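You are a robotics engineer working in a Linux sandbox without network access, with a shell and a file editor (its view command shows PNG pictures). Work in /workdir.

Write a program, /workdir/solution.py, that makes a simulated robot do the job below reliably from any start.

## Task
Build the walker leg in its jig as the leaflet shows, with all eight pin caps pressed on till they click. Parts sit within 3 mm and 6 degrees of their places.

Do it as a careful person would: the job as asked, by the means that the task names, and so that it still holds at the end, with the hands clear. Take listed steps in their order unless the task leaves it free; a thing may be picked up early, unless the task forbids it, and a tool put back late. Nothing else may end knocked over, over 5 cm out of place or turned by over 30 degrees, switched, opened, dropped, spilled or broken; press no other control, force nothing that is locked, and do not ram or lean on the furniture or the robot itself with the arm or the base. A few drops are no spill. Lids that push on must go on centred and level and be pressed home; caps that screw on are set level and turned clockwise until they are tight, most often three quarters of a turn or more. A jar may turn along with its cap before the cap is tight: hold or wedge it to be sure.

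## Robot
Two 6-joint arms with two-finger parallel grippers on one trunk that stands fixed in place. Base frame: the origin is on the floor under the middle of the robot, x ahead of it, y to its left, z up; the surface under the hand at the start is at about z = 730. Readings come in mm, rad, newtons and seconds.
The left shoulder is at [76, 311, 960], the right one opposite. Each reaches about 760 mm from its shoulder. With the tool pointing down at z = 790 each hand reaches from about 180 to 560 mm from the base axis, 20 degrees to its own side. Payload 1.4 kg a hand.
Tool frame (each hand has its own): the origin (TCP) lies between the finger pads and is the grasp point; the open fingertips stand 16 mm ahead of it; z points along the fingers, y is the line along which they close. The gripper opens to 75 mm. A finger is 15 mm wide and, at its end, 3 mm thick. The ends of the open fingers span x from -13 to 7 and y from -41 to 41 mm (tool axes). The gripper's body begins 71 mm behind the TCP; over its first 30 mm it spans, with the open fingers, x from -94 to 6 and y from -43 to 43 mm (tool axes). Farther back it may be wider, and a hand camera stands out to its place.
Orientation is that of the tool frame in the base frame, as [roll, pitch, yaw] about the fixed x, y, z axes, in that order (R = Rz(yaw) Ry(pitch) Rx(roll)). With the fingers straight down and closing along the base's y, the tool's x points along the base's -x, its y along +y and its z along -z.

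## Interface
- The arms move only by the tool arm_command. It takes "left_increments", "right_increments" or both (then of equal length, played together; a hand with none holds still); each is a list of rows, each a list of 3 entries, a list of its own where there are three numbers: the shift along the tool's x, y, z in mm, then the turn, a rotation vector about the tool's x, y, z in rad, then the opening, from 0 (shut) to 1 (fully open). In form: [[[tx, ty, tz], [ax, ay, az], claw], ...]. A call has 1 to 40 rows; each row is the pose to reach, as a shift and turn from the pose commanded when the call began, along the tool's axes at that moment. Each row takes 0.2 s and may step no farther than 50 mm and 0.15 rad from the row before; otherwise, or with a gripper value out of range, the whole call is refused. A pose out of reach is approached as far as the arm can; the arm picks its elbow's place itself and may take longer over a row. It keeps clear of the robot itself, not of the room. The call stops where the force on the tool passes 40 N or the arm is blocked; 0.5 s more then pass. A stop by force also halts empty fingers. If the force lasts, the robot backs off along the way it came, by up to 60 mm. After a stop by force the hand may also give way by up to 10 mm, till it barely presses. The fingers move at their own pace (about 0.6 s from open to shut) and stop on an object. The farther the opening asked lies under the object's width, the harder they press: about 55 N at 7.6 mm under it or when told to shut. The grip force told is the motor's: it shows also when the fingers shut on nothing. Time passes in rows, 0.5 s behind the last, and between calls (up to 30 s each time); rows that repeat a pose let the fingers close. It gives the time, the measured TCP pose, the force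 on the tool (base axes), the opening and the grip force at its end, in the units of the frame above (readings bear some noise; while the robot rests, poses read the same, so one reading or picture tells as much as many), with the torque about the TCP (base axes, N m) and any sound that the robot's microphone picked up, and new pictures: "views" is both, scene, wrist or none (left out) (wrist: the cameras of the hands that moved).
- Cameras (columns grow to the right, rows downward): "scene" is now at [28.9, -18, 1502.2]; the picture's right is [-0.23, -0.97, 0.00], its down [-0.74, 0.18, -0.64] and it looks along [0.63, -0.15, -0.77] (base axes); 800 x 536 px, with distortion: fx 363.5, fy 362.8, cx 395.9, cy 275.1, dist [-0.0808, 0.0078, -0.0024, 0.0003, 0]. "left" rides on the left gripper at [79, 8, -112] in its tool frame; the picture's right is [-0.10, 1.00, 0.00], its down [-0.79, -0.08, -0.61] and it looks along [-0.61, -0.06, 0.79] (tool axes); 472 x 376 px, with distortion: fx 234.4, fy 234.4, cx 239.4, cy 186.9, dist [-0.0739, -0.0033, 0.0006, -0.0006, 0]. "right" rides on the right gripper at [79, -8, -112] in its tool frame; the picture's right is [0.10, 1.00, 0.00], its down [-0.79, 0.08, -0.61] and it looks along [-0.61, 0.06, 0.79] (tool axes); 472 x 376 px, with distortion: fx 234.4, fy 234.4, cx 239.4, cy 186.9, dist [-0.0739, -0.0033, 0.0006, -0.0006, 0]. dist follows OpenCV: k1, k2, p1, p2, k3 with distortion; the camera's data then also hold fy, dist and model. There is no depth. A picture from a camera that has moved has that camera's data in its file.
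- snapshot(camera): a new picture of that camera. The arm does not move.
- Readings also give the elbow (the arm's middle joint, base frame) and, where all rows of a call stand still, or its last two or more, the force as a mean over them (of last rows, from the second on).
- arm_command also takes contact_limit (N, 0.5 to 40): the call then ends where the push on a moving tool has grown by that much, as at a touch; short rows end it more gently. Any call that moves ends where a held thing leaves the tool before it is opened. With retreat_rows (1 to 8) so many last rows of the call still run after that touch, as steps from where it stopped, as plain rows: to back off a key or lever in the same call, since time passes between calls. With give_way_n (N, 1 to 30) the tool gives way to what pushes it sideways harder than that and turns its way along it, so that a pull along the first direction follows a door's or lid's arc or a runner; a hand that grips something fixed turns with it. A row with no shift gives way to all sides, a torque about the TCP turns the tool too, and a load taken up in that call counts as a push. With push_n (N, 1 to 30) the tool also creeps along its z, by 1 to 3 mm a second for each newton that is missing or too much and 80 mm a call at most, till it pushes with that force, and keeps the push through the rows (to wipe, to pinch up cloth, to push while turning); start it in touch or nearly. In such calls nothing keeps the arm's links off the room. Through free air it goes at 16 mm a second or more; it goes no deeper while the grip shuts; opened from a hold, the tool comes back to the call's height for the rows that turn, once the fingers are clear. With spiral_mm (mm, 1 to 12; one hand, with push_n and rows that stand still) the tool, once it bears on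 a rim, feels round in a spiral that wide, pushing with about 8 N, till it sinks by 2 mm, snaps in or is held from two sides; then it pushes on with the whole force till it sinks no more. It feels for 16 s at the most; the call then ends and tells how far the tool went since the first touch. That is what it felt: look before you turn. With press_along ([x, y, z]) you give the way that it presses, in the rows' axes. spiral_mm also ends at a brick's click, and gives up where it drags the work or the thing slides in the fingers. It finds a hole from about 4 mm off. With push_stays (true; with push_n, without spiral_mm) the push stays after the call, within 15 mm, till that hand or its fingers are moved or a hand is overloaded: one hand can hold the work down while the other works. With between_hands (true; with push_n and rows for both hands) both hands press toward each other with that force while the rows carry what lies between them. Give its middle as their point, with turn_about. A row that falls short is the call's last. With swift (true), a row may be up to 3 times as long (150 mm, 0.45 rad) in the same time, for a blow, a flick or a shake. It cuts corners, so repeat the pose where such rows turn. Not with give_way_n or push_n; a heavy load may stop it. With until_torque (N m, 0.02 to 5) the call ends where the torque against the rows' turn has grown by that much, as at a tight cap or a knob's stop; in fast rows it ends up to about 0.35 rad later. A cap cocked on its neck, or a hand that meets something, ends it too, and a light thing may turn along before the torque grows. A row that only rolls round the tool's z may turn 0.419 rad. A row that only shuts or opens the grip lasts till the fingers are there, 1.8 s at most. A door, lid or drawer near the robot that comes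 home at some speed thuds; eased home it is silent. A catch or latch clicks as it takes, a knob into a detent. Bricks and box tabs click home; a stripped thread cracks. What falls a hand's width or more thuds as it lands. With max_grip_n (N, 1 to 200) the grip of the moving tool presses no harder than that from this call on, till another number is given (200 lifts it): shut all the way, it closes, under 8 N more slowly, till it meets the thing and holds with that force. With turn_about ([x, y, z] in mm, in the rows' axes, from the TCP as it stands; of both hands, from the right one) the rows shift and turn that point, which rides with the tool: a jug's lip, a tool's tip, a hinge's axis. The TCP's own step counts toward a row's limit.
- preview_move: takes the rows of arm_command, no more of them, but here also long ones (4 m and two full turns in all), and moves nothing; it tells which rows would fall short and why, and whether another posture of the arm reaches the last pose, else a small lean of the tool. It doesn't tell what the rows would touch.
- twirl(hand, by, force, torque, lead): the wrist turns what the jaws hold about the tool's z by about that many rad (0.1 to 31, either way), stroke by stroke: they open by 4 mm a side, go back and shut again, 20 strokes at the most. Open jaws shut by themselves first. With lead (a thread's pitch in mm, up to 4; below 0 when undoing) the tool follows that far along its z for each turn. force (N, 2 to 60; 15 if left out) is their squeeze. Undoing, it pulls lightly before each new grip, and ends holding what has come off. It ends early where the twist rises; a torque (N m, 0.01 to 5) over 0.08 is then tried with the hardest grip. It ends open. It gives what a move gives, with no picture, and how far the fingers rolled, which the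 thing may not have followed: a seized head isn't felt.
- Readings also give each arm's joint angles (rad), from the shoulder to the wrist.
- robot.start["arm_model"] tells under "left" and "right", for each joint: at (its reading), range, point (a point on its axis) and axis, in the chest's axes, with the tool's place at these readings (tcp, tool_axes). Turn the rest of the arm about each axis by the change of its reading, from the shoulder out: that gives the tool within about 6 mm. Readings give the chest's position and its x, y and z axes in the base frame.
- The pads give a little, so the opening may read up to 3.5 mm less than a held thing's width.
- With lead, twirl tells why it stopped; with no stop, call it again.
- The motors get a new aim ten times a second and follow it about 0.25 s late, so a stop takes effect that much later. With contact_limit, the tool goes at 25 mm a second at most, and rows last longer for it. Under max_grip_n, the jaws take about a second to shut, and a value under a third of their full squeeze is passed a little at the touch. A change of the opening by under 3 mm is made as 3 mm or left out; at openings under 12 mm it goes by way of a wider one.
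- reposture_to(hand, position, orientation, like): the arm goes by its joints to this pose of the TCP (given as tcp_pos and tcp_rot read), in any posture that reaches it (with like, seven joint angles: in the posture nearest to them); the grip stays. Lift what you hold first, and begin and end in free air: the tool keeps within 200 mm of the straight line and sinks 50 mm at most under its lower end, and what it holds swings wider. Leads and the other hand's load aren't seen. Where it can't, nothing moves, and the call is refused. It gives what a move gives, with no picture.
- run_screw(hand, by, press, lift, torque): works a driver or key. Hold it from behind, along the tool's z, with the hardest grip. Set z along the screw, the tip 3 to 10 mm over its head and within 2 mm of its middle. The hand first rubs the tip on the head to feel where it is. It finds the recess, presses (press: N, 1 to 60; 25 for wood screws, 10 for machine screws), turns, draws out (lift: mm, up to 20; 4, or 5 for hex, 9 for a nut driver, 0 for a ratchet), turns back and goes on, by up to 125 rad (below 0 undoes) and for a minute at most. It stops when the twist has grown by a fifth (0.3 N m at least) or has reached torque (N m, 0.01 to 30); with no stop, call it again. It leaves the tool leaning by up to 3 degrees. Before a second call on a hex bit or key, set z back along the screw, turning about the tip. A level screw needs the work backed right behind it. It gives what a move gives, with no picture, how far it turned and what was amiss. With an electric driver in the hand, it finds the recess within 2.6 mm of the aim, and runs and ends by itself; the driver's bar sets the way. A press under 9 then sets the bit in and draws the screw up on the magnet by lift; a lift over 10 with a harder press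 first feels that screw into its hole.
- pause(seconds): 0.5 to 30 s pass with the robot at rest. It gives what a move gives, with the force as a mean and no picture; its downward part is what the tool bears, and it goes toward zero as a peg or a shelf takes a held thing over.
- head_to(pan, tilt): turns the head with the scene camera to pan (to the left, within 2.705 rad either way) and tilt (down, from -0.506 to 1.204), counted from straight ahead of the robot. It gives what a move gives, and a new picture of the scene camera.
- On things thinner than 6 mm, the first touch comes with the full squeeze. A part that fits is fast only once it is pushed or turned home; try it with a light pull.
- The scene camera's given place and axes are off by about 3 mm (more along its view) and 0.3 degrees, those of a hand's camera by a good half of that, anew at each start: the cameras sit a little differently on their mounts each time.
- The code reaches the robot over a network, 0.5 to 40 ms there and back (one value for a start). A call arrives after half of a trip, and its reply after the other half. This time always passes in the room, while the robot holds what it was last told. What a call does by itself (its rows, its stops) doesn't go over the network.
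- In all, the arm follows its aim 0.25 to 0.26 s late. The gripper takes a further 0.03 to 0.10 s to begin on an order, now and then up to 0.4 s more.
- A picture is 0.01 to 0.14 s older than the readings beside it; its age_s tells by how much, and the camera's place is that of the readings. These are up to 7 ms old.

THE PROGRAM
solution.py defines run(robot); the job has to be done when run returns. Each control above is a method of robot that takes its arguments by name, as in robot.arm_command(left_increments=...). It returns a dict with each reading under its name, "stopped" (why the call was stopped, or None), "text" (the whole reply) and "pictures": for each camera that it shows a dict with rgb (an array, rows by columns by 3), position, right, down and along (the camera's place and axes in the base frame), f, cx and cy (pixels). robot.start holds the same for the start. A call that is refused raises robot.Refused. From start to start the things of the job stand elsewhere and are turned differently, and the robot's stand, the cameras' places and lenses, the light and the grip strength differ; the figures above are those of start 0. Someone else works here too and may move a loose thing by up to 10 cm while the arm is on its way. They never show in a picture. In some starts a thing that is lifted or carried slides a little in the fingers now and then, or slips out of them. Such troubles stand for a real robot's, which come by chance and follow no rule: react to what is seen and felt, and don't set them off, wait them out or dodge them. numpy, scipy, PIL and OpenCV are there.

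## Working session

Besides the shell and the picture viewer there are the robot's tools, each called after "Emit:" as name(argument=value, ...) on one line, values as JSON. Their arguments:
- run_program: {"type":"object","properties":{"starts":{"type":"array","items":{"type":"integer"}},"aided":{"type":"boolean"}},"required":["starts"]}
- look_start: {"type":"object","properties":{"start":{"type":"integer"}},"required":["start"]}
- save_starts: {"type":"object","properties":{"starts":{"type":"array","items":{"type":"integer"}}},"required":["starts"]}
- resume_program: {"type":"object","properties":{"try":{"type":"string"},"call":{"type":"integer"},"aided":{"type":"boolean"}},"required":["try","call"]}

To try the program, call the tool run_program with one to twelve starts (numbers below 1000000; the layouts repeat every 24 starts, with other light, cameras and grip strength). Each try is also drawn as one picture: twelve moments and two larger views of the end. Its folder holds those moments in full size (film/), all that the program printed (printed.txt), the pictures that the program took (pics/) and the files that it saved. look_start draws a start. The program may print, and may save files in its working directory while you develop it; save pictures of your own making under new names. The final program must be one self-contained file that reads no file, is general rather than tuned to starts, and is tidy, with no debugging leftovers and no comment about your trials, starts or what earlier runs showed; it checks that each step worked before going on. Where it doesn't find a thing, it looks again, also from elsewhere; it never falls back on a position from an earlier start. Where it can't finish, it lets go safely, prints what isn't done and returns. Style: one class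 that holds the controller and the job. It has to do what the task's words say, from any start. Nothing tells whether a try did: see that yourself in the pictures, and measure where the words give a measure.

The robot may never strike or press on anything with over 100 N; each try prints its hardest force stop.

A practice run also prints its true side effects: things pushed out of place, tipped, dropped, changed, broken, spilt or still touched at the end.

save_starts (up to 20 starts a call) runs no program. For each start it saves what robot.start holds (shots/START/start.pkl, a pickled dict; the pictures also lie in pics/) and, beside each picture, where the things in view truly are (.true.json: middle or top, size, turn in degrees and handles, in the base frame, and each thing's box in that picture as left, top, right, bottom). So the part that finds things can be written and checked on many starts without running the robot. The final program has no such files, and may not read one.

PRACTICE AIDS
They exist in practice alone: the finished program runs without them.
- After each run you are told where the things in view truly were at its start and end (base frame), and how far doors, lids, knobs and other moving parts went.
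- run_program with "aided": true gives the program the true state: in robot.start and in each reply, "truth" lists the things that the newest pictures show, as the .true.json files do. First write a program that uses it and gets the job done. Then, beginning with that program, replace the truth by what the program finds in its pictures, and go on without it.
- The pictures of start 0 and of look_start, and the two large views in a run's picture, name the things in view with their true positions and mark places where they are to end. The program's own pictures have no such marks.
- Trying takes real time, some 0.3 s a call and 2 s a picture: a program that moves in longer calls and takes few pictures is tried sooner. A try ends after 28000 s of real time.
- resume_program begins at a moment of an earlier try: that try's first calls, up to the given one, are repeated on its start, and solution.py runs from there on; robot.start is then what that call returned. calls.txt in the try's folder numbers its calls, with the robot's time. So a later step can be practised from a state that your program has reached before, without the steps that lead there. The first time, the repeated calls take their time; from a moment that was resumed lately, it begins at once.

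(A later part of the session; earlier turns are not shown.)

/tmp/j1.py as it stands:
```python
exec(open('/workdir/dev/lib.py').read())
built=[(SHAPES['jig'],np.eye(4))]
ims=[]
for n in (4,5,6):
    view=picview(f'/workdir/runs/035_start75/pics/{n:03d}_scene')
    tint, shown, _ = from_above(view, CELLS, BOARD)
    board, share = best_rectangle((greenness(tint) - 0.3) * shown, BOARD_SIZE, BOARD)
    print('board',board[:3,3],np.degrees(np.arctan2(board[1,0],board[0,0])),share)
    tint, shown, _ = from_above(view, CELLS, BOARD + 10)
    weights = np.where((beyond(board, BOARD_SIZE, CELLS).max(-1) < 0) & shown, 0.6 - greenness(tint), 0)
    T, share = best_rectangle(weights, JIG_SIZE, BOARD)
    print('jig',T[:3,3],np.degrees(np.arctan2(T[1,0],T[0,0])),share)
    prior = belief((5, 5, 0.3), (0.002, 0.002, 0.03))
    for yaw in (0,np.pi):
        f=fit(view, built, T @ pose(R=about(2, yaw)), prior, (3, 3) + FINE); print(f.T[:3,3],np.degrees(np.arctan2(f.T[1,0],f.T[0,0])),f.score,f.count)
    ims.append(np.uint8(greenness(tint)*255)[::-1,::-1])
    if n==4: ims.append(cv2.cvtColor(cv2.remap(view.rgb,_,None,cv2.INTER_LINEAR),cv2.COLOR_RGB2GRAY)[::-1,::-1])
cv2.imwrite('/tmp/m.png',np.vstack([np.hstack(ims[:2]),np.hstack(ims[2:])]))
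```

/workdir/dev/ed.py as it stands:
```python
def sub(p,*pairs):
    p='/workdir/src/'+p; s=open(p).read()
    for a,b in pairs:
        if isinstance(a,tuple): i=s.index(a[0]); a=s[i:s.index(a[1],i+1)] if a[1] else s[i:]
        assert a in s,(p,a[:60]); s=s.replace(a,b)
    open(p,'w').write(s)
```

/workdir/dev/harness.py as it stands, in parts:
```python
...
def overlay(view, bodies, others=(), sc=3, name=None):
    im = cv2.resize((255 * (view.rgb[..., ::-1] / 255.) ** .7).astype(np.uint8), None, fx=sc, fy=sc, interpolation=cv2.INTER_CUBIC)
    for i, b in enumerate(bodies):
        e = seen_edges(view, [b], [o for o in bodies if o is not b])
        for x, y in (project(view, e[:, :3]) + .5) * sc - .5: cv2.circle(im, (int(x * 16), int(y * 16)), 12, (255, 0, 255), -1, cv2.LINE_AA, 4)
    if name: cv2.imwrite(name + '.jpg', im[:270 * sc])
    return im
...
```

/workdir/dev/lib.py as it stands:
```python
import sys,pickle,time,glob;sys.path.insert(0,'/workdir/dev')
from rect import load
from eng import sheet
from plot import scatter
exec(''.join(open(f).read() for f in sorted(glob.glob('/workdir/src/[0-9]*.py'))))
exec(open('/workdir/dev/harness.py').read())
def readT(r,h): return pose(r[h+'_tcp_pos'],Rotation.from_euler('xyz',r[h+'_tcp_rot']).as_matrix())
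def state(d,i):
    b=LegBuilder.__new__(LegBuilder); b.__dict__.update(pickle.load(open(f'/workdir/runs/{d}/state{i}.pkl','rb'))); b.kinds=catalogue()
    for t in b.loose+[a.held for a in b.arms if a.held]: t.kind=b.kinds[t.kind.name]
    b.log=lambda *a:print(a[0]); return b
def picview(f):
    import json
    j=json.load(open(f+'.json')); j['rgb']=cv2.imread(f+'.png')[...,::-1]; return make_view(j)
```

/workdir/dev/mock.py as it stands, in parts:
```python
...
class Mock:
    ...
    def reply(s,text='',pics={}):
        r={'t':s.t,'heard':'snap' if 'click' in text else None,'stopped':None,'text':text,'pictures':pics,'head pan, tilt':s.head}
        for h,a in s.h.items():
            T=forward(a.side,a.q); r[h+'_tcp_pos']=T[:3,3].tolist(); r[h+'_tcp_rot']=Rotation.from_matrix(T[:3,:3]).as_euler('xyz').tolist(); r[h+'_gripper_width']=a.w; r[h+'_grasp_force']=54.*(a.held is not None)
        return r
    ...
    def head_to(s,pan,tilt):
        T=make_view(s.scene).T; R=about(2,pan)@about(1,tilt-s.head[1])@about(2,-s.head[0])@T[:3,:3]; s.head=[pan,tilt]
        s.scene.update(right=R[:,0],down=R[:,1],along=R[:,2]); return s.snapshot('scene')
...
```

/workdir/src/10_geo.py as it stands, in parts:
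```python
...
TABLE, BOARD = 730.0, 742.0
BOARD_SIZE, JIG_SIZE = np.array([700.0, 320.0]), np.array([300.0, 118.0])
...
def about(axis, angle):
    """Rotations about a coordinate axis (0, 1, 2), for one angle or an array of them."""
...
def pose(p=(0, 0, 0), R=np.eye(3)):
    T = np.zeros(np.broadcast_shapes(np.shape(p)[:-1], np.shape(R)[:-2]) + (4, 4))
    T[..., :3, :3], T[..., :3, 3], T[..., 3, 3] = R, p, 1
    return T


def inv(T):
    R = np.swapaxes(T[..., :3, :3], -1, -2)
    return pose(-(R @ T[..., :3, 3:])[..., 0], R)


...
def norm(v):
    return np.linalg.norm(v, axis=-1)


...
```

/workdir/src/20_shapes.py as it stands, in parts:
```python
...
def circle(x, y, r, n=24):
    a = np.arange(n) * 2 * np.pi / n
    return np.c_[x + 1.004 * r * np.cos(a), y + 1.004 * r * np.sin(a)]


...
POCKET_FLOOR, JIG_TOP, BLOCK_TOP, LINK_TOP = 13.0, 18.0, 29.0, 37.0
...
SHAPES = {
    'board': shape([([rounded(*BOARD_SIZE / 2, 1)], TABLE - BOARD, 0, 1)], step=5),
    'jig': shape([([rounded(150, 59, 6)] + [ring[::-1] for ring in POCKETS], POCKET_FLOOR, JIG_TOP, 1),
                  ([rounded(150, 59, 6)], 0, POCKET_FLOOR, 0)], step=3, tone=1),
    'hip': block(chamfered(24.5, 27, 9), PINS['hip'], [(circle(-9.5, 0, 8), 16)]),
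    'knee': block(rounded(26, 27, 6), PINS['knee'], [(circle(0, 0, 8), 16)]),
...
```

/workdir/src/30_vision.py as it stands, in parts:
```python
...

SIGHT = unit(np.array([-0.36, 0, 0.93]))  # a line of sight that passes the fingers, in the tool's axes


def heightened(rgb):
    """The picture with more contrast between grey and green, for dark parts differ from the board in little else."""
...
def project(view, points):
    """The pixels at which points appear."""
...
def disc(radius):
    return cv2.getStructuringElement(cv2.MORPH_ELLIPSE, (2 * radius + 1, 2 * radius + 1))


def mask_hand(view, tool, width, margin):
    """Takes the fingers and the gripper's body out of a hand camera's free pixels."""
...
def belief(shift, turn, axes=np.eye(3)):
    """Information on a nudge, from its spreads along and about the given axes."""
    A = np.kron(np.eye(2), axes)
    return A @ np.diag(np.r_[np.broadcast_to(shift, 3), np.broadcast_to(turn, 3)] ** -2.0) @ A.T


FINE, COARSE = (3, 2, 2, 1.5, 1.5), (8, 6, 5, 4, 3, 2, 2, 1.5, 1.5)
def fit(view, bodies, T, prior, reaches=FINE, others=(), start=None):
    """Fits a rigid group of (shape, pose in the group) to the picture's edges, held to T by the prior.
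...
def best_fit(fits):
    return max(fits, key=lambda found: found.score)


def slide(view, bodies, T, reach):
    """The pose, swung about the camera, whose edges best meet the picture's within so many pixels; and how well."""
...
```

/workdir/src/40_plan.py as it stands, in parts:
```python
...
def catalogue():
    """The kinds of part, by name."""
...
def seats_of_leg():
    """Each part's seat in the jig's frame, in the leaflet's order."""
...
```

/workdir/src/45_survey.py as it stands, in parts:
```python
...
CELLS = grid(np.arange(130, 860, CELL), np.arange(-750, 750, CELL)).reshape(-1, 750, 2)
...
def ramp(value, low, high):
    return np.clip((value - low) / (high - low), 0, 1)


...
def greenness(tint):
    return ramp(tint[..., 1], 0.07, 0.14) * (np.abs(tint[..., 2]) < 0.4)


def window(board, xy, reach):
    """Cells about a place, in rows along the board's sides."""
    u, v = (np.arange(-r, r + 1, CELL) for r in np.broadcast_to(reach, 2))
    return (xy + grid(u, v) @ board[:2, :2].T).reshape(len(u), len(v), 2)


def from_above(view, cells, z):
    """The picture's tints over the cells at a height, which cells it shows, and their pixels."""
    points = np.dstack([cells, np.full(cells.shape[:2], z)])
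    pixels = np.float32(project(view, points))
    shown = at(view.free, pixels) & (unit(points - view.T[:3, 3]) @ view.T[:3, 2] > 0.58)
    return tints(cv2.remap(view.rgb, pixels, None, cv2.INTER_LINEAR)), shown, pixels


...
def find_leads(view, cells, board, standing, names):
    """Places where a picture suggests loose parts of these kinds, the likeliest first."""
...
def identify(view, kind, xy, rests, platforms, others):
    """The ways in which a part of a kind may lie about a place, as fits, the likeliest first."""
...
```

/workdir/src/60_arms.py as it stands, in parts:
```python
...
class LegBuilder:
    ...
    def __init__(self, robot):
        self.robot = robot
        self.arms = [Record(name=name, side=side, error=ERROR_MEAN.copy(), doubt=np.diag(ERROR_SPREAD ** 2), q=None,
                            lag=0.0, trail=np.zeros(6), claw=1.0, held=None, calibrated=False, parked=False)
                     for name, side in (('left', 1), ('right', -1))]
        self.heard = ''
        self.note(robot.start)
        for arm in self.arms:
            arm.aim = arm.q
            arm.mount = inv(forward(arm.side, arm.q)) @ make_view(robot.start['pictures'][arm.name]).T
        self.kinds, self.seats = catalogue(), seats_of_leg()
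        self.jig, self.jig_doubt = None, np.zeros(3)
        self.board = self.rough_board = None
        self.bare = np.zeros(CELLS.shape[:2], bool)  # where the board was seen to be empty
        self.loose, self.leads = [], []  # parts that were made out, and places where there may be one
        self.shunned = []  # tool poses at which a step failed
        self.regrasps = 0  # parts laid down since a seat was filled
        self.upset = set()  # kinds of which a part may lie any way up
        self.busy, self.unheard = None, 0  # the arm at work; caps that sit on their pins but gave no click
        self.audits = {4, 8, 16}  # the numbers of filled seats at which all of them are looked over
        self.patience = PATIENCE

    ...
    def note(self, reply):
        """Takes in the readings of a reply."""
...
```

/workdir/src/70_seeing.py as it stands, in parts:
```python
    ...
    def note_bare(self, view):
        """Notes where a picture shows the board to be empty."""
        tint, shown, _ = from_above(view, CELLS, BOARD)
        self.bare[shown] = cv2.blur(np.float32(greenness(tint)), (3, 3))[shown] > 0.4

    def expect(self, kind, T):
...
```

View /workdir/runs/035_start85/film.png

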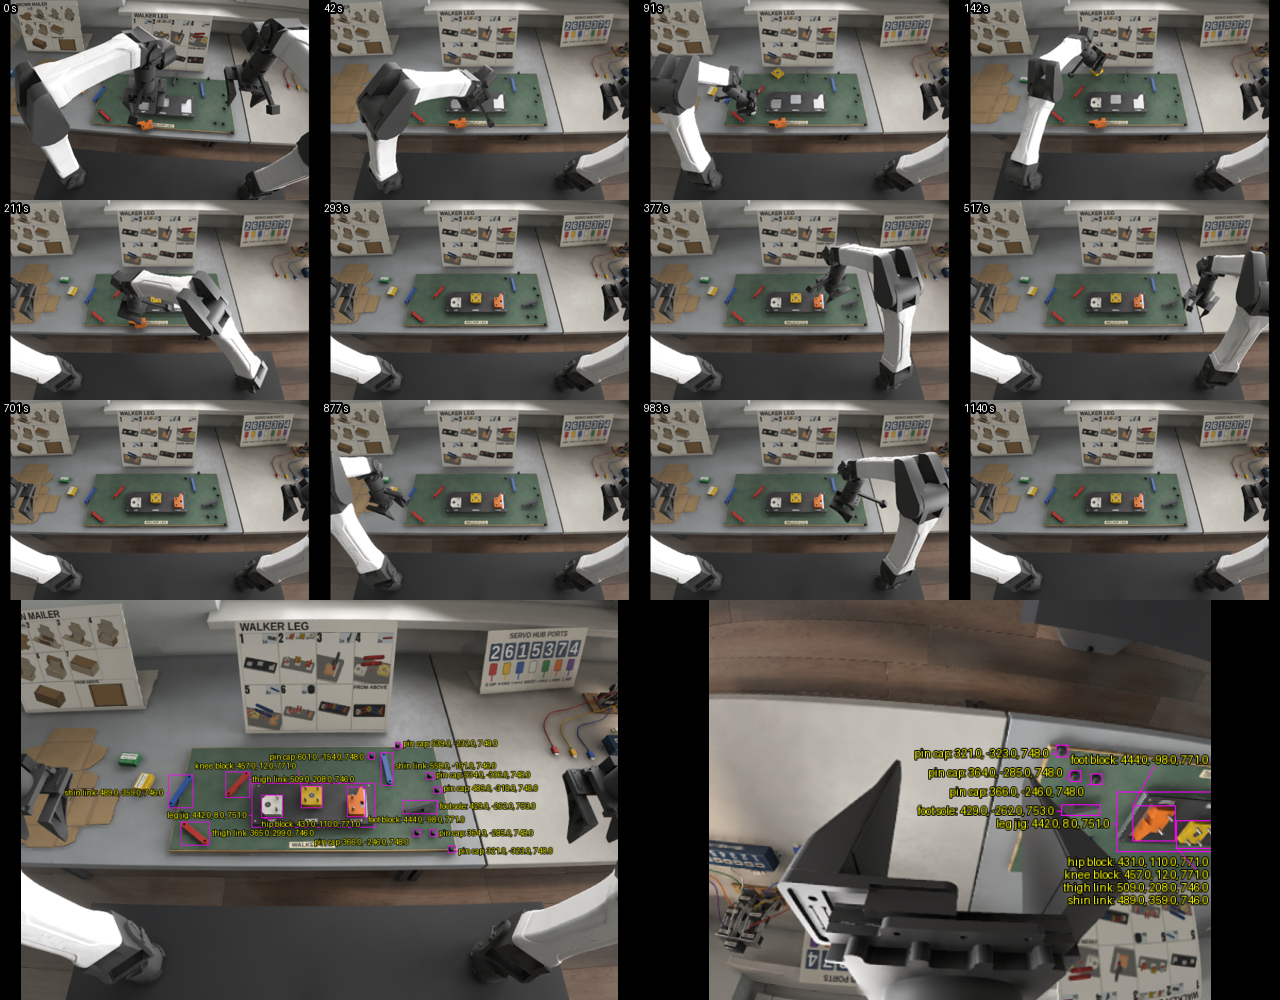

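```bash
cd /workdir && sed -n 95,175p runs/035_start85/calls.txt | awk '{printf "%s:%s:%s ", $1,$2,substr($4,1,4)}'; echo; ls runs/035_start85/pics/*.png | sed 's/.*\///;s/.png//' | head -70 | tr '\n' ' '; cat dev/harness.py | head -60
```

```text
95:183.1:snap 96:186.8:arm_ 97:186.8:snap 98:189.7:arm_ 99:189.7:snap 100:197.0:arm_ 101:198.3:arm_ 102:198.3:snap 103:201.5:arm_ 104:201.5:snap 105:204.9:arm_ 106:204.9:snap 107:210.8:arm_ 108:212.5:arm_ 109:213.8:arm_ 110:213.8:snap 111:215.2:arm_ 112:215.2:snap 113:216.7:arm_ 114:218.6:arm_ 115:219.9:arm_ 116:219.9:snap 117:226.5:arm_ 118:227.8:arm_ 119:229.0:arm_ 120:229.0:snap 121:230.2:arm_ 122:230.2:snap 123:235.4:arm_ 124:235.4:snap 125:236.4:arm_ 126:238.1:arm_ 127:239.4:arm_ 128:239.4:snap 129:242.6:arm_ 130:242.6:snap 131:248.4:arm_ 132:248.4:snap 133:258.2:arm_ 134:259.8:arm_ 135:259.8:snap 136:261.6:arm_ 137:261.6:snap 138:262.8:arm_ 139:263.9:arm_ 140:265.8:arm_ 141:267.2:arm_ 142:267.2:snap 143:273.6:arm_ 144:275.0:arm_ 145:275.0:snap 146:276.3:arm_ 147:277.6:arm_ 148:278.6:arm_ 149:280.3:arm_ 150:281.6:arm_ 151:283.8:arm_ 152:283.8:snap 153:292.2:arm_ 154:293.2:head 155:299.4:arm_ 156:299.5:snap 157:304.7:arm_ 158:304.7:snap 159:308.6:arm_ 160:308.6:snap 161:315.5:arm_ 162:315.5:snap 163:319.5:arm_ 164:319.5:snap 165:323.9:arm_ 166:323.9:snap 167:330.8:arm_ 168:330.8:snap 169:336.5:arm_ 170:336.5:snap 171:342.7:arm_ 172:342.7:snap 173:347.7:arm_ 174:347.7:snap 175:352.7:arm_ 
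000_left 000_right 000_scene 004_scene 007_left 009_left 012_left 014_left 017_left 021_left 023_left 026_left 030_left 034_left 036_left 041_left 045_left 053_left 057_left 059_left 064_left 069_left 071_left 074_left 078_left 080_left 084_left 086_left 091_left 095_left 098_left 100_left 105_left 107_left 111_right 113_right 116_right 118_right 120_right 124_right 126_right 128_right 133_right 135_right 139_right 144_right 146_right 148_right 153_right 155_right 157_right 161_right 163_right 168_right 172_right 179_right 182_scene 184_right 186_right 188_right 191_right 193_right 195_right 197_right 200_right 202_right 204_right 206_right 209_right 211_right 

import pickle, time, traceback, os
np.set_printoptions(suppress=True, precision=2, linewidth=170)
def show(d): return '[%.1f %.1f %.1f|%.2f %.2f %.2f]' % (*d[:3], *np.degrees(d[3:]))
LIMIT_CALLS = 900
class Logged:
    def __init__(s, robot): s.r = robot; s.start = robot.start; s.Refused = robot.Refused; s.log = [('start', {}, robot.start)]; s.views = {}
    def __getattr__(s, name):
        def f(**k):
            if len(s.log) > LIMIT_CALLS: raise TimeoutError('calls')
            r = getattr(s.r, name)(**k); s.log.append((name, k, r)); return r
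        return f
    def save(s):
        for i, (n, k, r) in enumerate(s.log):
            if r.get('pictures'): s.log[i] = (n, k, dict(r, pictures={c: dict(p, rgb=cv2.imencode('.png', p['rgb'])[1]) for c, p in r['pictures'].items()}))
        pickle.dump((s.log, s.views), open('log.pkl', 'wb'))
def truth(robot, name): 
    return [pose([*t['centre'][:2], t['foot_top_z'][0]], about(2, np.radians(t['yaw']))) for t in robot.start['truth'] if t['name'] == name]
def overlay(view, bodies, others=(), sc=3, name=None):
    im = cv2.resize((255 * (view.rgb[..., ::-1] / 255.) ** .7).astype(np.uint8), None, fx=sc, fy=sc, interpolation=cv2.INTER_CUBIC)
    for i, b in enumerate(bodies):
        e = seen_edges(view, [b], [o for o in bodies if o is not b])
        for x, y in (project(view, e[:, :3]) + .5) * sc - .5: cv2.circle(im, (int(x * 16), int(y * 16)), 12, (255, 0, 255), -1, cv2.LINE_AA, 4)
    if name: cv2.imwrite(name + '.jpg', im[:270 * sc])
    return im
NAME={'hip block':'hip','knee block':'knee','foot block':'foot','foot sole':'sole','thigh link':'thigh','shin link':'shin','pin cap':'cap'}
def _log(self, tag, d=None, view=None, arm=None, what='v'):
    n = len(self.robot.log) - 1
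    if tag:
        with open('dbg.txt', 'a') as f: print(n, tag, '' if d is None else show(d), file=f)
    if view is not None:
        bodies = self.standing() + ([(arm.held.kind.body, self.carried(arm))] if arm and arm.held else []) + [(t.kind.body, t.T) for t in self.loose]
        self.robot.views[n] = dict(T=view.T, free=np.packbits(view.free), what=what, bodies=[([k for k in SHAPES if SHAPES[k] is b][0], T) for b, T in bodies])
if 'LegBuilder' in globals(): LegBuilder.log = _log
```

```bash
cd /workdir && python3 - <<'EOF'
import cv2,numpy as np
d='/workdir/runs/035_start85/pics/'
ims=[]
for n in (155,161,163,168,172,179,184,186,188):
    im=cv2.imread(f'{d}{n:03d}_right.png'); im=(255*(im/255.)**.75).astype(np.uint8)[:280]; cv2.putText(im,str(n),(4,16),0,.55,(0,255,255),2); ims.append(im)
cv2.imwrite('/tmp/m.png',np.vstack([np.hstack(ims[i:i+3]) for i in (0,3,6)]))
EOF
```

```text
(no output)
```

View /tmp/m.png

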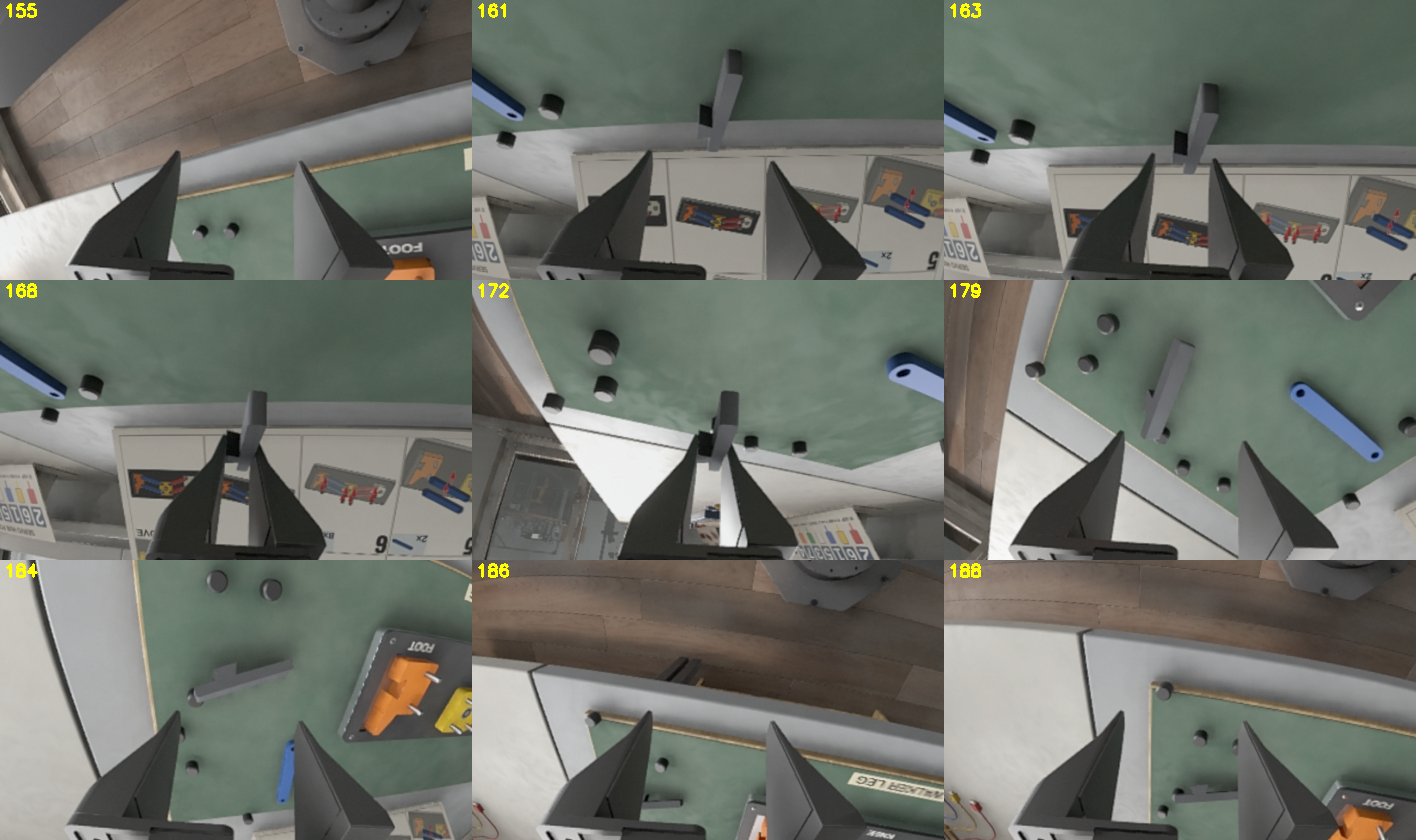

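```bash
cd /workdir && cp -r src src_old_ctx10 && grep -n "make_view" src/*.py dev/*.py | cut -c1-170; cat dev/full.py; cat dev/replay.py | head -40; cat dev/res.py
```

```text
src/30_vision.py:14:def make_view(picture):
src/60_arms.py:24:            arm.mount = inv(forward(arm.side, arm.q)) @ make_view(robot.start['pictures'][arm.name]).T
src/70_seeing.py:8:        view = make_view(reply['pictures'][arm.name])
src/70_seeing.py:32:            view = make_view(self.robot.head_to(pan=pan, tilt=tilt)['pictures']['scene'])
dev/cover.py:20:        st,tr=layout(n); v=make_view(st['pictures']['scene']); board=find_board(v); jig=[pose([*t['centre'][:2],742],about(2,np.radians(t['yaw']))) for t 
dev/ctl0.py:22:            arm.mount = inv(forward(arm.side, arm.q)) @ make_view(robot.start['pictures'][arm.name]).T
dev/ctl0.py:78:        view = make_view(self.robot.snapshot(camera=arm.name)['pictures'][arm.name])
dev/held.py:6:        g=view_of(L,V,i); h=L[i][1]['camera']; p=st['pictures'][h]; mount=inv(readT(st,h))@make_view(dict(p,rgb=cv2.imdecode(p['rgb'],1))).T
dev/lib.py:14:    j=json.load(open(f+'.json')); j['rgb']=cv2.imread(f+'.png')[...,::-1]; return make_view(j)
dev/mock.py:37:            s.h[h]=Record(side=side,cmd=T,q=q,w=75.,held=None,mount=inv(T)@make_view(st['pictures'][h]).T)
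dev/mock.py:46:        s.pics+=1; p=dict(s.scene if camera=='scene' else s.start['pictures'][camera]); v=make_view(p)
dev/mock.py:50:        T=make_view(s.scene).T; R=about(2,pan)@about(1,tilt-s.head[1])@about(2,-s.head[0])@T[:3,:3]; s.head=[pan,tilt]
dev/rv.py:5:    return make_view(st['pictures']['scene']),tr
dev/t_sole2.py:16:        p=next(iter(L[n][2]['pictures'].values())); view=make_view(dict(p,rgb=cv2.imdecode(p['rgb'],1))); view.T=v['T']; view.free=np.unpackbits(v['free
dev/t_sole3.py:6:    p=next(iter(L[n][2]['pictures'].values())); view=make_view(dict(p,rgb=cv2.imdecode(p['rgb'],1))); view.T=v['T']; view.free=np.unpackbits(v['free'])[:
dev/vw.py:5:    n,k,r=L[i]; c,p=list(r['pictures'].items())[0]; v=make_view(dict(p,rgb=cv2.imdecode(p['rgb'],1))); v.bodies=[]
dev/x4.py:5:        r = robot.head_to(pan=0.0, tilt=1.05); view = make_view(r['pictures']['scene']); tr = r.get('truth') or robot.start['truth']
dev/x4.py:20:                r = robot.snapshot(camera=a.name); view = make_view(r['pictures'][a.name]); view.T = b.camera(a); mask_hand(view, b.tool(a), a.width)


def run(robot):
    robot = Logged(robot); b = LegBuilder(robot); t0 = time.process_time()
    try:
        b.build(); b.finish()
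    except Exception:
        with open('dbg.txt', 'a') as f: traceback.print_exc(file=f)
        print('EXCEPTION')
    b.log('END filled %d cpu %.0f' % (len(b.built) - 1, time.process_time() - t0))
    robot.save()
# python3 dev/replay.py 020_start31 114 [more calls]: replays a run with its own code; saves the builder's state before the first plan/call after each index
import sys,pickle,os,cv2,copy
d=sys.argv[1]; stops=sorted(int(a) for a in sys.argv[2:])
os.makedirs('/tmp/rp',exist_ok=True); os.chdir('/tmp/rp')
G={'__name__':'sol'}; exec(open(f'/workdir/runs/{d}/solution.py').read(),G)
L,V=pickle.load(open(f'/workdir/runs/{d}/log.pkl','rb'))
def dec(r):
    return dict(r,pictures={c:dict(p,rgb=cv2.imdecode(p['rgb'],1)) for c,p in r['pictures'].items()}) if r.get('pictures') else r
class Done(BaseException): pass
class R:
    Refused=type('Refused',(Exception,),{})
    def __init__(s): s.start=dec(L[0][2]); s.log=[0]; s.views={}
    def __getattr__(s,name):
        def f(**k):
            i=len(s.log)
            if stops and i>stops[0]:
                st={k:v for k,v in b.__dict__.items() if k not in('robot',)}
                pickle.dump(st,open(f'/workdir/runs/{d}/state{stops.pop(0)}.pkl','wb'))
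                if not stops: raise Done
            assert L[i][0]==name,(i,name,L[i][0]); s.log.append(0); return dec(L[i][2])
        return f
b=G['LegBuilder'](R())
try: b.build(); b.finish()
except Done: pass


def run(robot):
    robot = Logged(robot); b = LegBuilder.__new__(LegBuilder); t0 = time.process_time()
    fresh = LegBuilder(Record(start=pickle.load(open('/workdir/shots/0/start.pkl', 'rb'))))
    b.__dict__.update(fresh.__dict__)
    b.__dict__.update(pickle.load(open('/workdir/runs/%s/state%d.pkl' % FROM, 'rb'))); b.robot = robot; b.kinds = fresh.kinds
    for t in b.loose + [a.held for a in b.arms if a.held]: t.kind = b.kinds[t.kind.name]
    b.patience = PATIENCE
    try:
        trial(b)
    except Exception:
        with open('dbg.txt', 'a') as f: traceback.print_exc(file=f)
        print('EXCEPTION')
    b.log('END filled %d cpu %.0f' % (len(b.built) - 1, time.process_time() - t0))
    robot.save()
```

```bash
cd /workdir && python3 - <<'EOF'
exec(open('/workdir/dev/ed.py').read())
sub('30_vision.py',
('''def make_view(picture):
    """A picture with its camera's data; 'free' marks the pixels that may be used."""
    U, _, V = np.linalg.svd(np.c_[picture['right'], picture['down'], picture['along']])
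    rgb = np.ascontiguousarray(picture['rgb'], np.uint8)
''','''def white_balance(rgb):
    """The gains that take away a camera's colour cast, from a wide view of the room, which is mostly grey."""
    logs = np.log(np.float32(rgb).reshape(-1, 3) + 8)
    return np.exp(ROOM_CAST - np.median(logs - logs.mean(1, keepdims=True), 0))


def balanced(rgb, gains):
    """The picture under these gains; a colour that was burnt out stays the brightest."""
    out = (rgb + 8.0) * gains - 8
    return np.uint8(np.clip(np.where(rgb > 250, out.max(2, keepdims=True), out) + 0.5, 0, 255))


def make_view(picture, gains=1.0):
    """A picture with its camera's data; 'free' marks the pixels that may be used."""
    U, _, V = np.linalg.svd(np.c_[picture['right'], picture['down'], picture['along']])
    rgb = np.ascontiguousarray(balanced(picture['rgb'], gains))
'''),
('''in the tool's axes

''','''in the tool's axes
ROOM_CAST = np.array([0.004, 0.014, -0.018])  # by how much the room's red, green and blue differ from grey

'''))
sub('60_arms.py',("        self.heard = ''\n        self.note(robot.start)\n","        self.gains = {camera: white_balance(picture['rgb']) for camera, picture in robot.start['pictures'].items()}\n        self.heard = ''\n        self.note(robot.start)\n"))
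sub('70_seeing.py',("make_view(reply['pictures'][arm.name])","make_view(reply['pictures'][arm.name], self.gains[arm.name])"),
("make_view(self.robot.head_to(pan=pan, tilt=tilt)['pictures']['scene'])","make_view(self.robot.head_to(pan=pan, tilt=tilt)['pictures']['scene'], self.gains['scene'])"))
s=open('dev/lib.py').read()
s=s.replace("j['rgb']=cv2.imread(f+'.png')[...,::-1]; return make_view(j)","j['rgb']=cv2.imread(f+'.png')[...,::-1]\n    import re; return make_view(j,white_balance(cv2.imread(re.sub(r'/\\d+_(\\w+)$',r'/000_\\1',f)+'.png')[...,::-1]) if wb else 1.0)").replace("def picview(f):","def picview(f,wb=True):")
open('dev/lib.py','w').write(s)
EOF
sed -n 1,45p src/30_vision.py; python3 /tmp/j1.py; python3 -c "
exec(open('/workdir/dev/lib.py').read())
a=picview('/workdir/runs/035_start75/pics/004_scene'); b=picview('/workdir/runs/035_start72/pics/000_right'); cv2.imwrite('/tmp/m.png',np.hstack([a.rgb,cv2.resize(b.rgb,(673,536))])[...,::-1])"
```

```text
# ---------------------------------------------------------------- fitting shapes to pictures

SIGHT = unit(np.array([-0.36, 0, 0.93]))  # a line of sight that passes the fingers, in the tool's axes
ROOM_CAST = np.array([0.004, 0.014, -0.018])  # by how much the room's red, green and blue differ from grey


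def heightened(rgb):
    """The picture with more contrast between grey and green, for dark parts differ from the board in little else."""
    green = cv2.GaussianBlur(np.float32(rgb) @ np.float32([-0.5, 1, -0.5]), (0, 0), 0.6)
    return rgb + np.clip(green, -6, 26)[..., None] * np.float32([-0.6, 1.2, -0.6])


def white_balance(rgb):
    """The gains that take away a camera's colour cast, from a wide view of the room, which is mostly grey."""
    logs = np.log(np.float32(rgb).reshape(-1, 3) + 8)
    return np.exp(ROOM_CAST - np.median(logs - logs.mean(1, keepdims=True), 0))


def balanced(rgb, gains):
    """The picture under these gains; a colour that was burnt out stays the brightest."""
    out = (rgb + 8.0) * gains - 8
    return np.uint8(np.clip(np.where(rgb > 250, out.max(2, keepdims=True), out) + 0.5, 0, 255))


def make_view(picture, gains=1.0):
    """A picture with its camera's data; 'free' marks the pixels that may be used."""
    U, _, V = np.linalg.svd(np.c_[picture['right'], picture['down'], picture['along']])
    rgb = np.ascontiguousarray(balanced(picture['rgb'], gains))
    free = np.zeros(rgb.shape[:2], bool)
    free[3:-3, 3:-3] = True
    return Record(rgb=rgb, image=heightened(rgb), free=free, T=pose(picture['position'], U @ V), maps=None,
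                  f=np.array([picture['f'], picture.get('fy', picture['f'])]),
                  c=np.array([picture['cx'], picture['cy']]),
                  dist=np.array(picture.get('dist', np.zeros(5)), float))


def project(view, points):
    """The pixels at which points appear."""
    p = (points - view.T[:3, 3]) @ view.T[:3, :3]
    x, y = np.moveaxis(np.clip(p[..., :2] / np.maximum(p[..., 2:], 1e-3), -5, 5), -1, 0)
    r = np.minimum(x * x + y * y, 2.2)
    k1, k2, p1, p2, k3 = view.dist
    g = 1 + r * (k1 + r * (k2 + r * k3))
board [426.  16. 742.] 90.0 0.4052032645089286
jig [342.   5. 742.] 96.41901378043235 0.5999025092690679
[339.78   4.68 742.03] 96.43725086231476 0.25849004813622467 501.03365780959246
[339.64   4.56 742.07] -83.62868114777847 0.5308913018592806 503.70806873904405
board [424.  14. 742.] 90.0 0.40292006138392855
jig [340.   3. 742.] 96.41901378043235 0.5998596398305085
[338.15   3.4  742.02] 96.31089076282564 0.2695318793457419 514.6718505968797
[337.97   3.31 742.05] -83.66381282664092 0.5534623516505937 512.1475588825324
board [428.  16. 742.] 90.0 0.4066357073102679
jig [344.   6. 742.] 96.41901378043235 0.5998989230225988
[341.78   5.39 742.03] 96.25654367914026 0.2593185399829818 511.38914458476756
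[341.62   5.2  742.09] -83.73861040900391 0.5371643777908751 513.3447164097136
```

View /tmp/m.png

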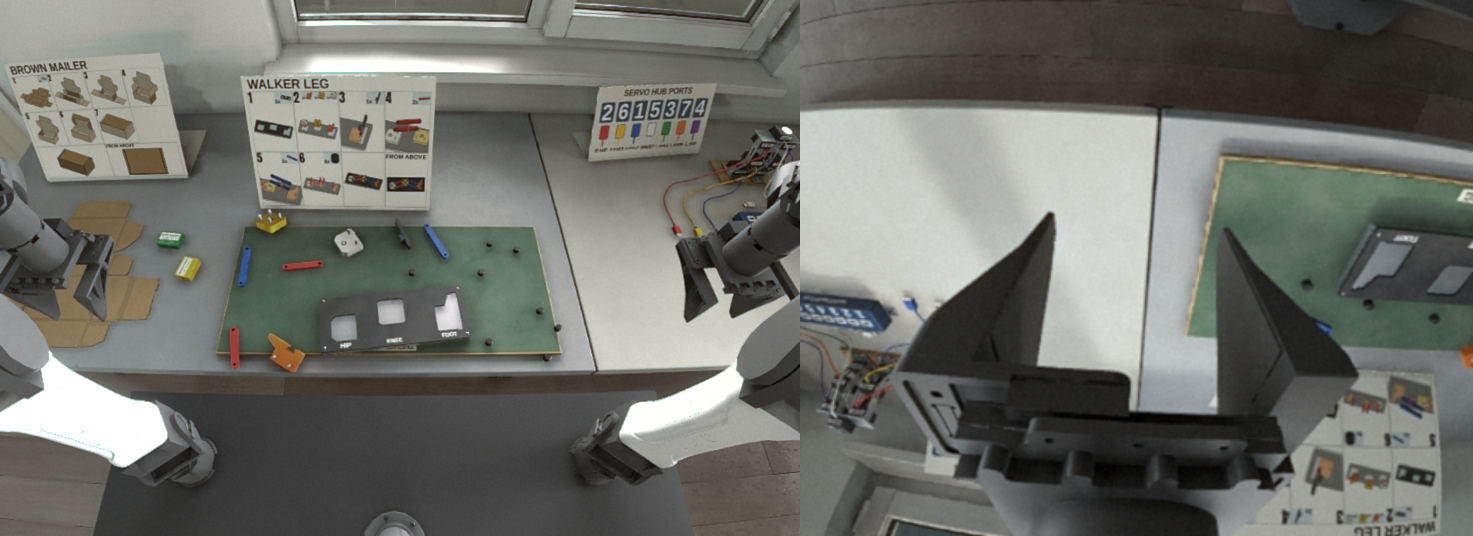

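```bash
cd /workdir && python3 - <<'EOF'
exec(open('/workdir/dev/ed.py').read())
sub('30_vision.py',("    return np.uint8(np.clip(np.where(rgb > 250, out.max(2, keepdims=True), out) + 0.5, 0, 255))",
"    return np.uint8(np.clip(out + ramp(rgb, 225.0, 250.0) * (out.max(2, keepdims=True) - out) + 0.5, 0, 255))"))
EOF
cat >> dev/lib.py <<'EOF'
def posed(f,jig,built,wb=True):
    v=picview(f,wb)
    if 'scene' in f: return v,1
    T=v.T@inv(pose((79,-8 if 'right' in f else 8,-112),np.array([[.1 if 'right' in f else -.1,1,0],[-.79,.08 if 'right' in f else -.08,-.61],[-.61,.06 if 'right' in f else -.06,.79]]).T)); mask_hand(v,T,75,4)
    starts=[slide(v,built,jig@pose(R=about(2,a)),40)[0] for a in np.radians([-6,-3,0,3,6])]
    fd=best_fit(fit(v,built,T,belief(15,.1),(9,9)+COARSE) for T in starts+[jig])
    if fd.score>.3 and fd.count>40: v.T=jig@inv(fd.T)@v.T
    return v,fd.score*(fd.count>40)
EOF
cat > /tmp/j6.py <<'EOF'
exec(open('/workdir/dev/lib.py').read())
jig=pose((442,8,742),about(2,-np.pi/2)); seats=seats_of_leg(); built=[(SHAPES['jig'],np.eye(4))]+[(SHAPES[s.name],s.T) for s in seats[:2]]
ims=[]
for f in ['004_scene']+[f'{n}_right' for n in (111,113,116,118,120,124,126,128,155,157)]:
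    v,sc=posed('/workdir/runs/035_start85/pics/'+f,jig,built,False)
    tint,shown,px=from_above(v,CELLS,BOARD); g=cv2.blur(np.float32(greenness(tint)),(3,3))>0.4
    im=cv2.remap(v.rgb,px,None,cv2.INTER_LINEAR)[...,::-1].copy(); im[~g]=im[~g]//2+[0,0,127]; im[~shown]=0
    i,j=int((451-130)/2),int((-300+750)/2); im=cv2.resize(im[i-55:i+55,j-50:j+60][::-1,::-1],None,fx=3,fy=3,interpolation=0); cv2.circle(im,(60*3,55*3),21,(0,255,255),1)
    cv2.putText(im,f'{f} {sc:.2f}',(4,16),0,.55,(0,255,255),2); ims.append(im)
ims+=[ims[0]*0]*(-len(ims)%4)
cv2.imwrite('/tmp/m.png',np.vstack([np.hstack(ims[i:i+4]) for i in range(0,len(ims),4)]))
EOF
python3 /tmp/j6.py
```

```text
(no output)
```

View /tmp/m.png

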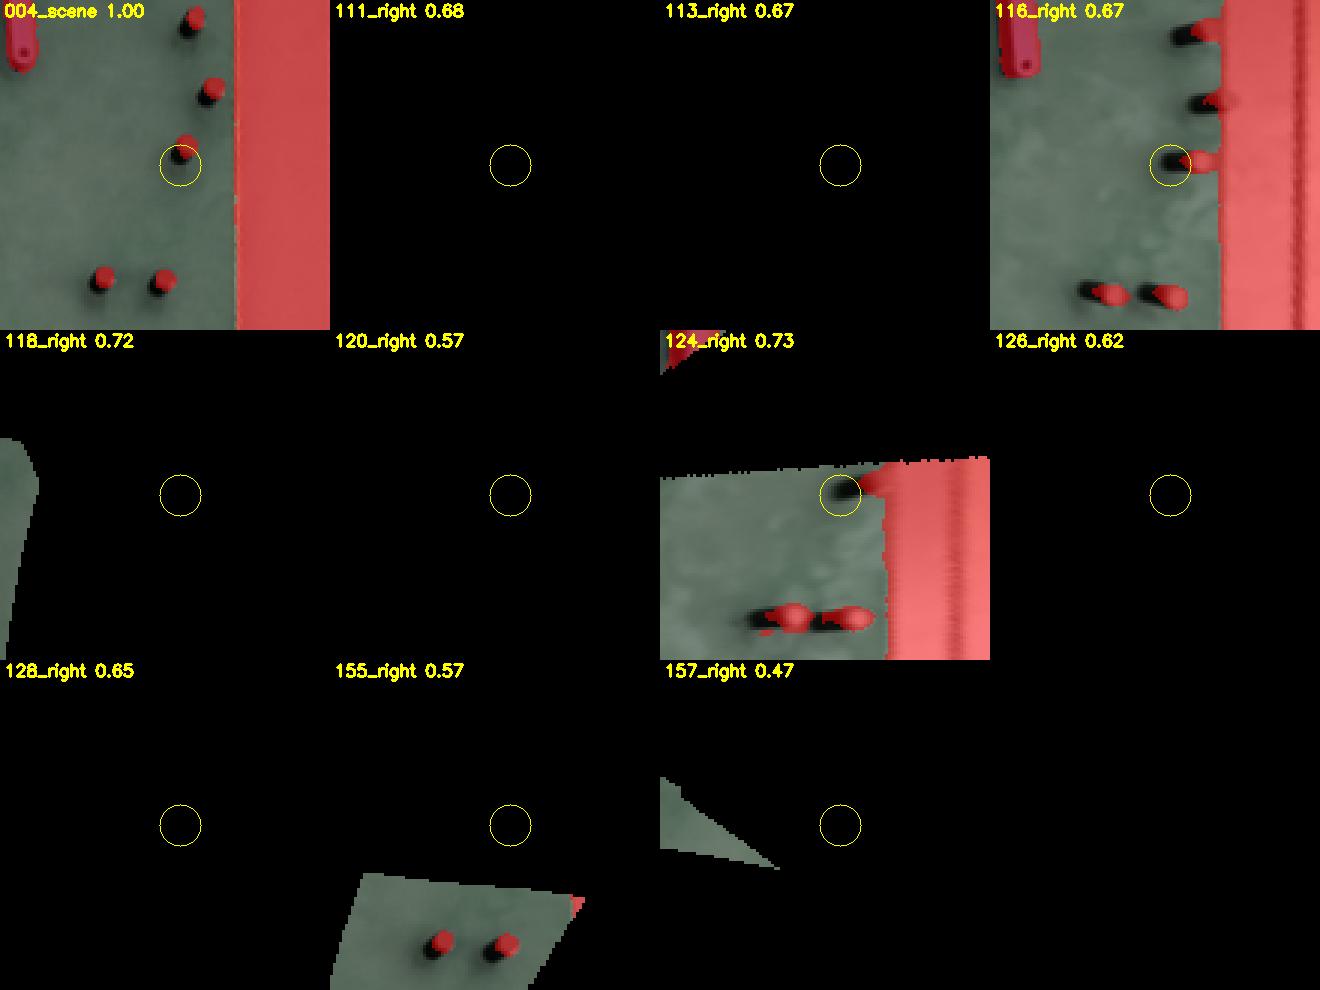

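```bash
cd /workdir && python3 - <<'EOF'
exec(open('/workdir/dev/ed.py').read())
sub('70_seeing.py',('''        """Notes where a picture shows the board to be empty."""
        tint, shown, _ = from_above(view, CELLS, BOARD)
        self.bare[shown] = cv2.blur(np.float32(greenness(tint)), (3, 3))[shown] > 0.4
''','''        """Notes where a picture shows the board to be empty; the dark walls of parts take on its green."""
        tint, shown, _ = from_above(view, CELLS, BOARD)
        dark = cv2.morphologyEx(tint[..., 0], cv2.MORPH_BLACKHAT, disc(9)) > 0.4
        self.bare[shown] = cv2.blur(np.float32(greenness(tint) * ~dark), (3, 3))[shown] > 0.4
'''))
EOF
cat > /tmp/j7.py <<'EOF'
exec(open('/workdir/dev/lib.py').read())
jig=pose((442,8,742),about(2,-np.pi/2)); seats=seats_of_leg(); built=[(SHAPES['jig'],np.eye(4))]+[(SHAPES[s.name],s.T) for s in seats[:3]]
kind=catalogue()['sole']; board=pose((480,10,742),about(2,np.pi/2))
platforms=[(board,BOARD_SIZE,BOARD,TABLE),(jig,JIG_SIZE,BOARD+JIG_TOP,BOARD)]; standing=[(b,jig@T) for b,T in built]
views=[]
for f in sorted(glob.glob('/workdir/runs/035_start85/pics/*_right.png')):
    n=int(f[-13:-10])
    if n<179: continue
    v=picview(f[:-4]); p=project(v,np.array([(429,-262,750.)]))[0]
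    if not (60<p[0]<410 and 40<p[1]<150 and norm(v.T[:3,3]-(429,-262,750))<260): continue
    v,sc=posed(f[:-4],jig,built)
    views.append((n,v,sc))
    if len(views)>=9: break
pickle.dump(views,open('/tmp/v85.pkl','wb'))
ims=[]
for n,v,sc in views:
    leads=find_leads(v,window(board,np.array([429,-262.]),100),board,standing,['sole'])
    xy=leads[0].xy if leads and norm(leads[0].xy-(429,-262))<40 else np.array([429,-262.])
    t=time.time(); fits=identify(v,kind,xy,kind.rests,platforms,standing)
    print(n,round(sc,2),[(l.xy.round(),round(float(l.score),2)) for l in leads[:1]],[round(f.merit,2) for f in fits[:4]],fits[0].T[2,:3],round(time.time()-t,1))
    im=overlay(v,[(kind.body,fits[0].T)],sc=3); u,w=(project(v,fits[0].T[:3,3])*3).astype(int); ims.append(np.pad(im,((250,250),(250,250),(0,0)))[w+80:w+420,u+50:u+450])
ims+=[ims[0]*0]*(-len(ims)%3)
cv2.imwrite('/tmp/m.png',np.vstack([np.hstack(ims[i:i+3]) for i in range(0,len(ims),3)]))
EOF
python3 /tmp/j7.py
```

```text
179 0.0 [(array([ 433., -268.]), 0.8)] [np.float64(0.32), np.float64(0.3), np.float64(0.24), np.float64(0.22)] [ 1.   -0.02  0.07] 0.7
184 0.58 [(array([ 433., -262.]), 0.97)] [np.float64(0.23), np.float64(0.19), np.float64(0.17), np.float64(0.13)] [0. 0. 1.] 0.6
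204 0.56 [(array([ 433., -264.]), 0.99)] [np.float64(0.38), np.float64(0.35), np.float64(0.32), np.float64(0.25)] [ 0.98 -0.21  0.  ] 0.6
206 0.62 [(array([ 433., -264.]), 0.99)] [np.float64(0.22), np.float64(0.2), np.float64(0.2), np.float64(0.17)] [0. 0. 1.] 0.6
255 0.61 [(array([ 435., -264.]), 0.99)] [np.float64(0.18), np.float64(0.15), np.float64(0.15), np.float64(0.14)] [0. 0. 1.] 0.6
274 0.59 [(array([ 433., -262.]), 0.99)] [np.float64(0.42), np.float64(0.37), np.float64(0.33), np.float64(0.26)] [ 0.98 -0.21  0.  ] 0.6
277 0.62 [(array([ 435., -264.]), 0.99)] [np.float64(0.22), np.float64(0.18), np.float64(0.17), np.float64(0.15)] [0. 0. 1.] 0.6
328 0.59 [(array([ 433., -264.]), 0.99)] [np.float64(0.19), np.float64(0.14), np.float64(0.14), np.float64(0.13)] [0. 0. 1.] 0.6
347 0.58 [(array([ 433., -260.]), 0.97)] [np.float64(0.42), np.float64(0.39), np.float64(0.34), np.float64(0.29)] [ 0.98 -0.21  0.  ] 0.6
```

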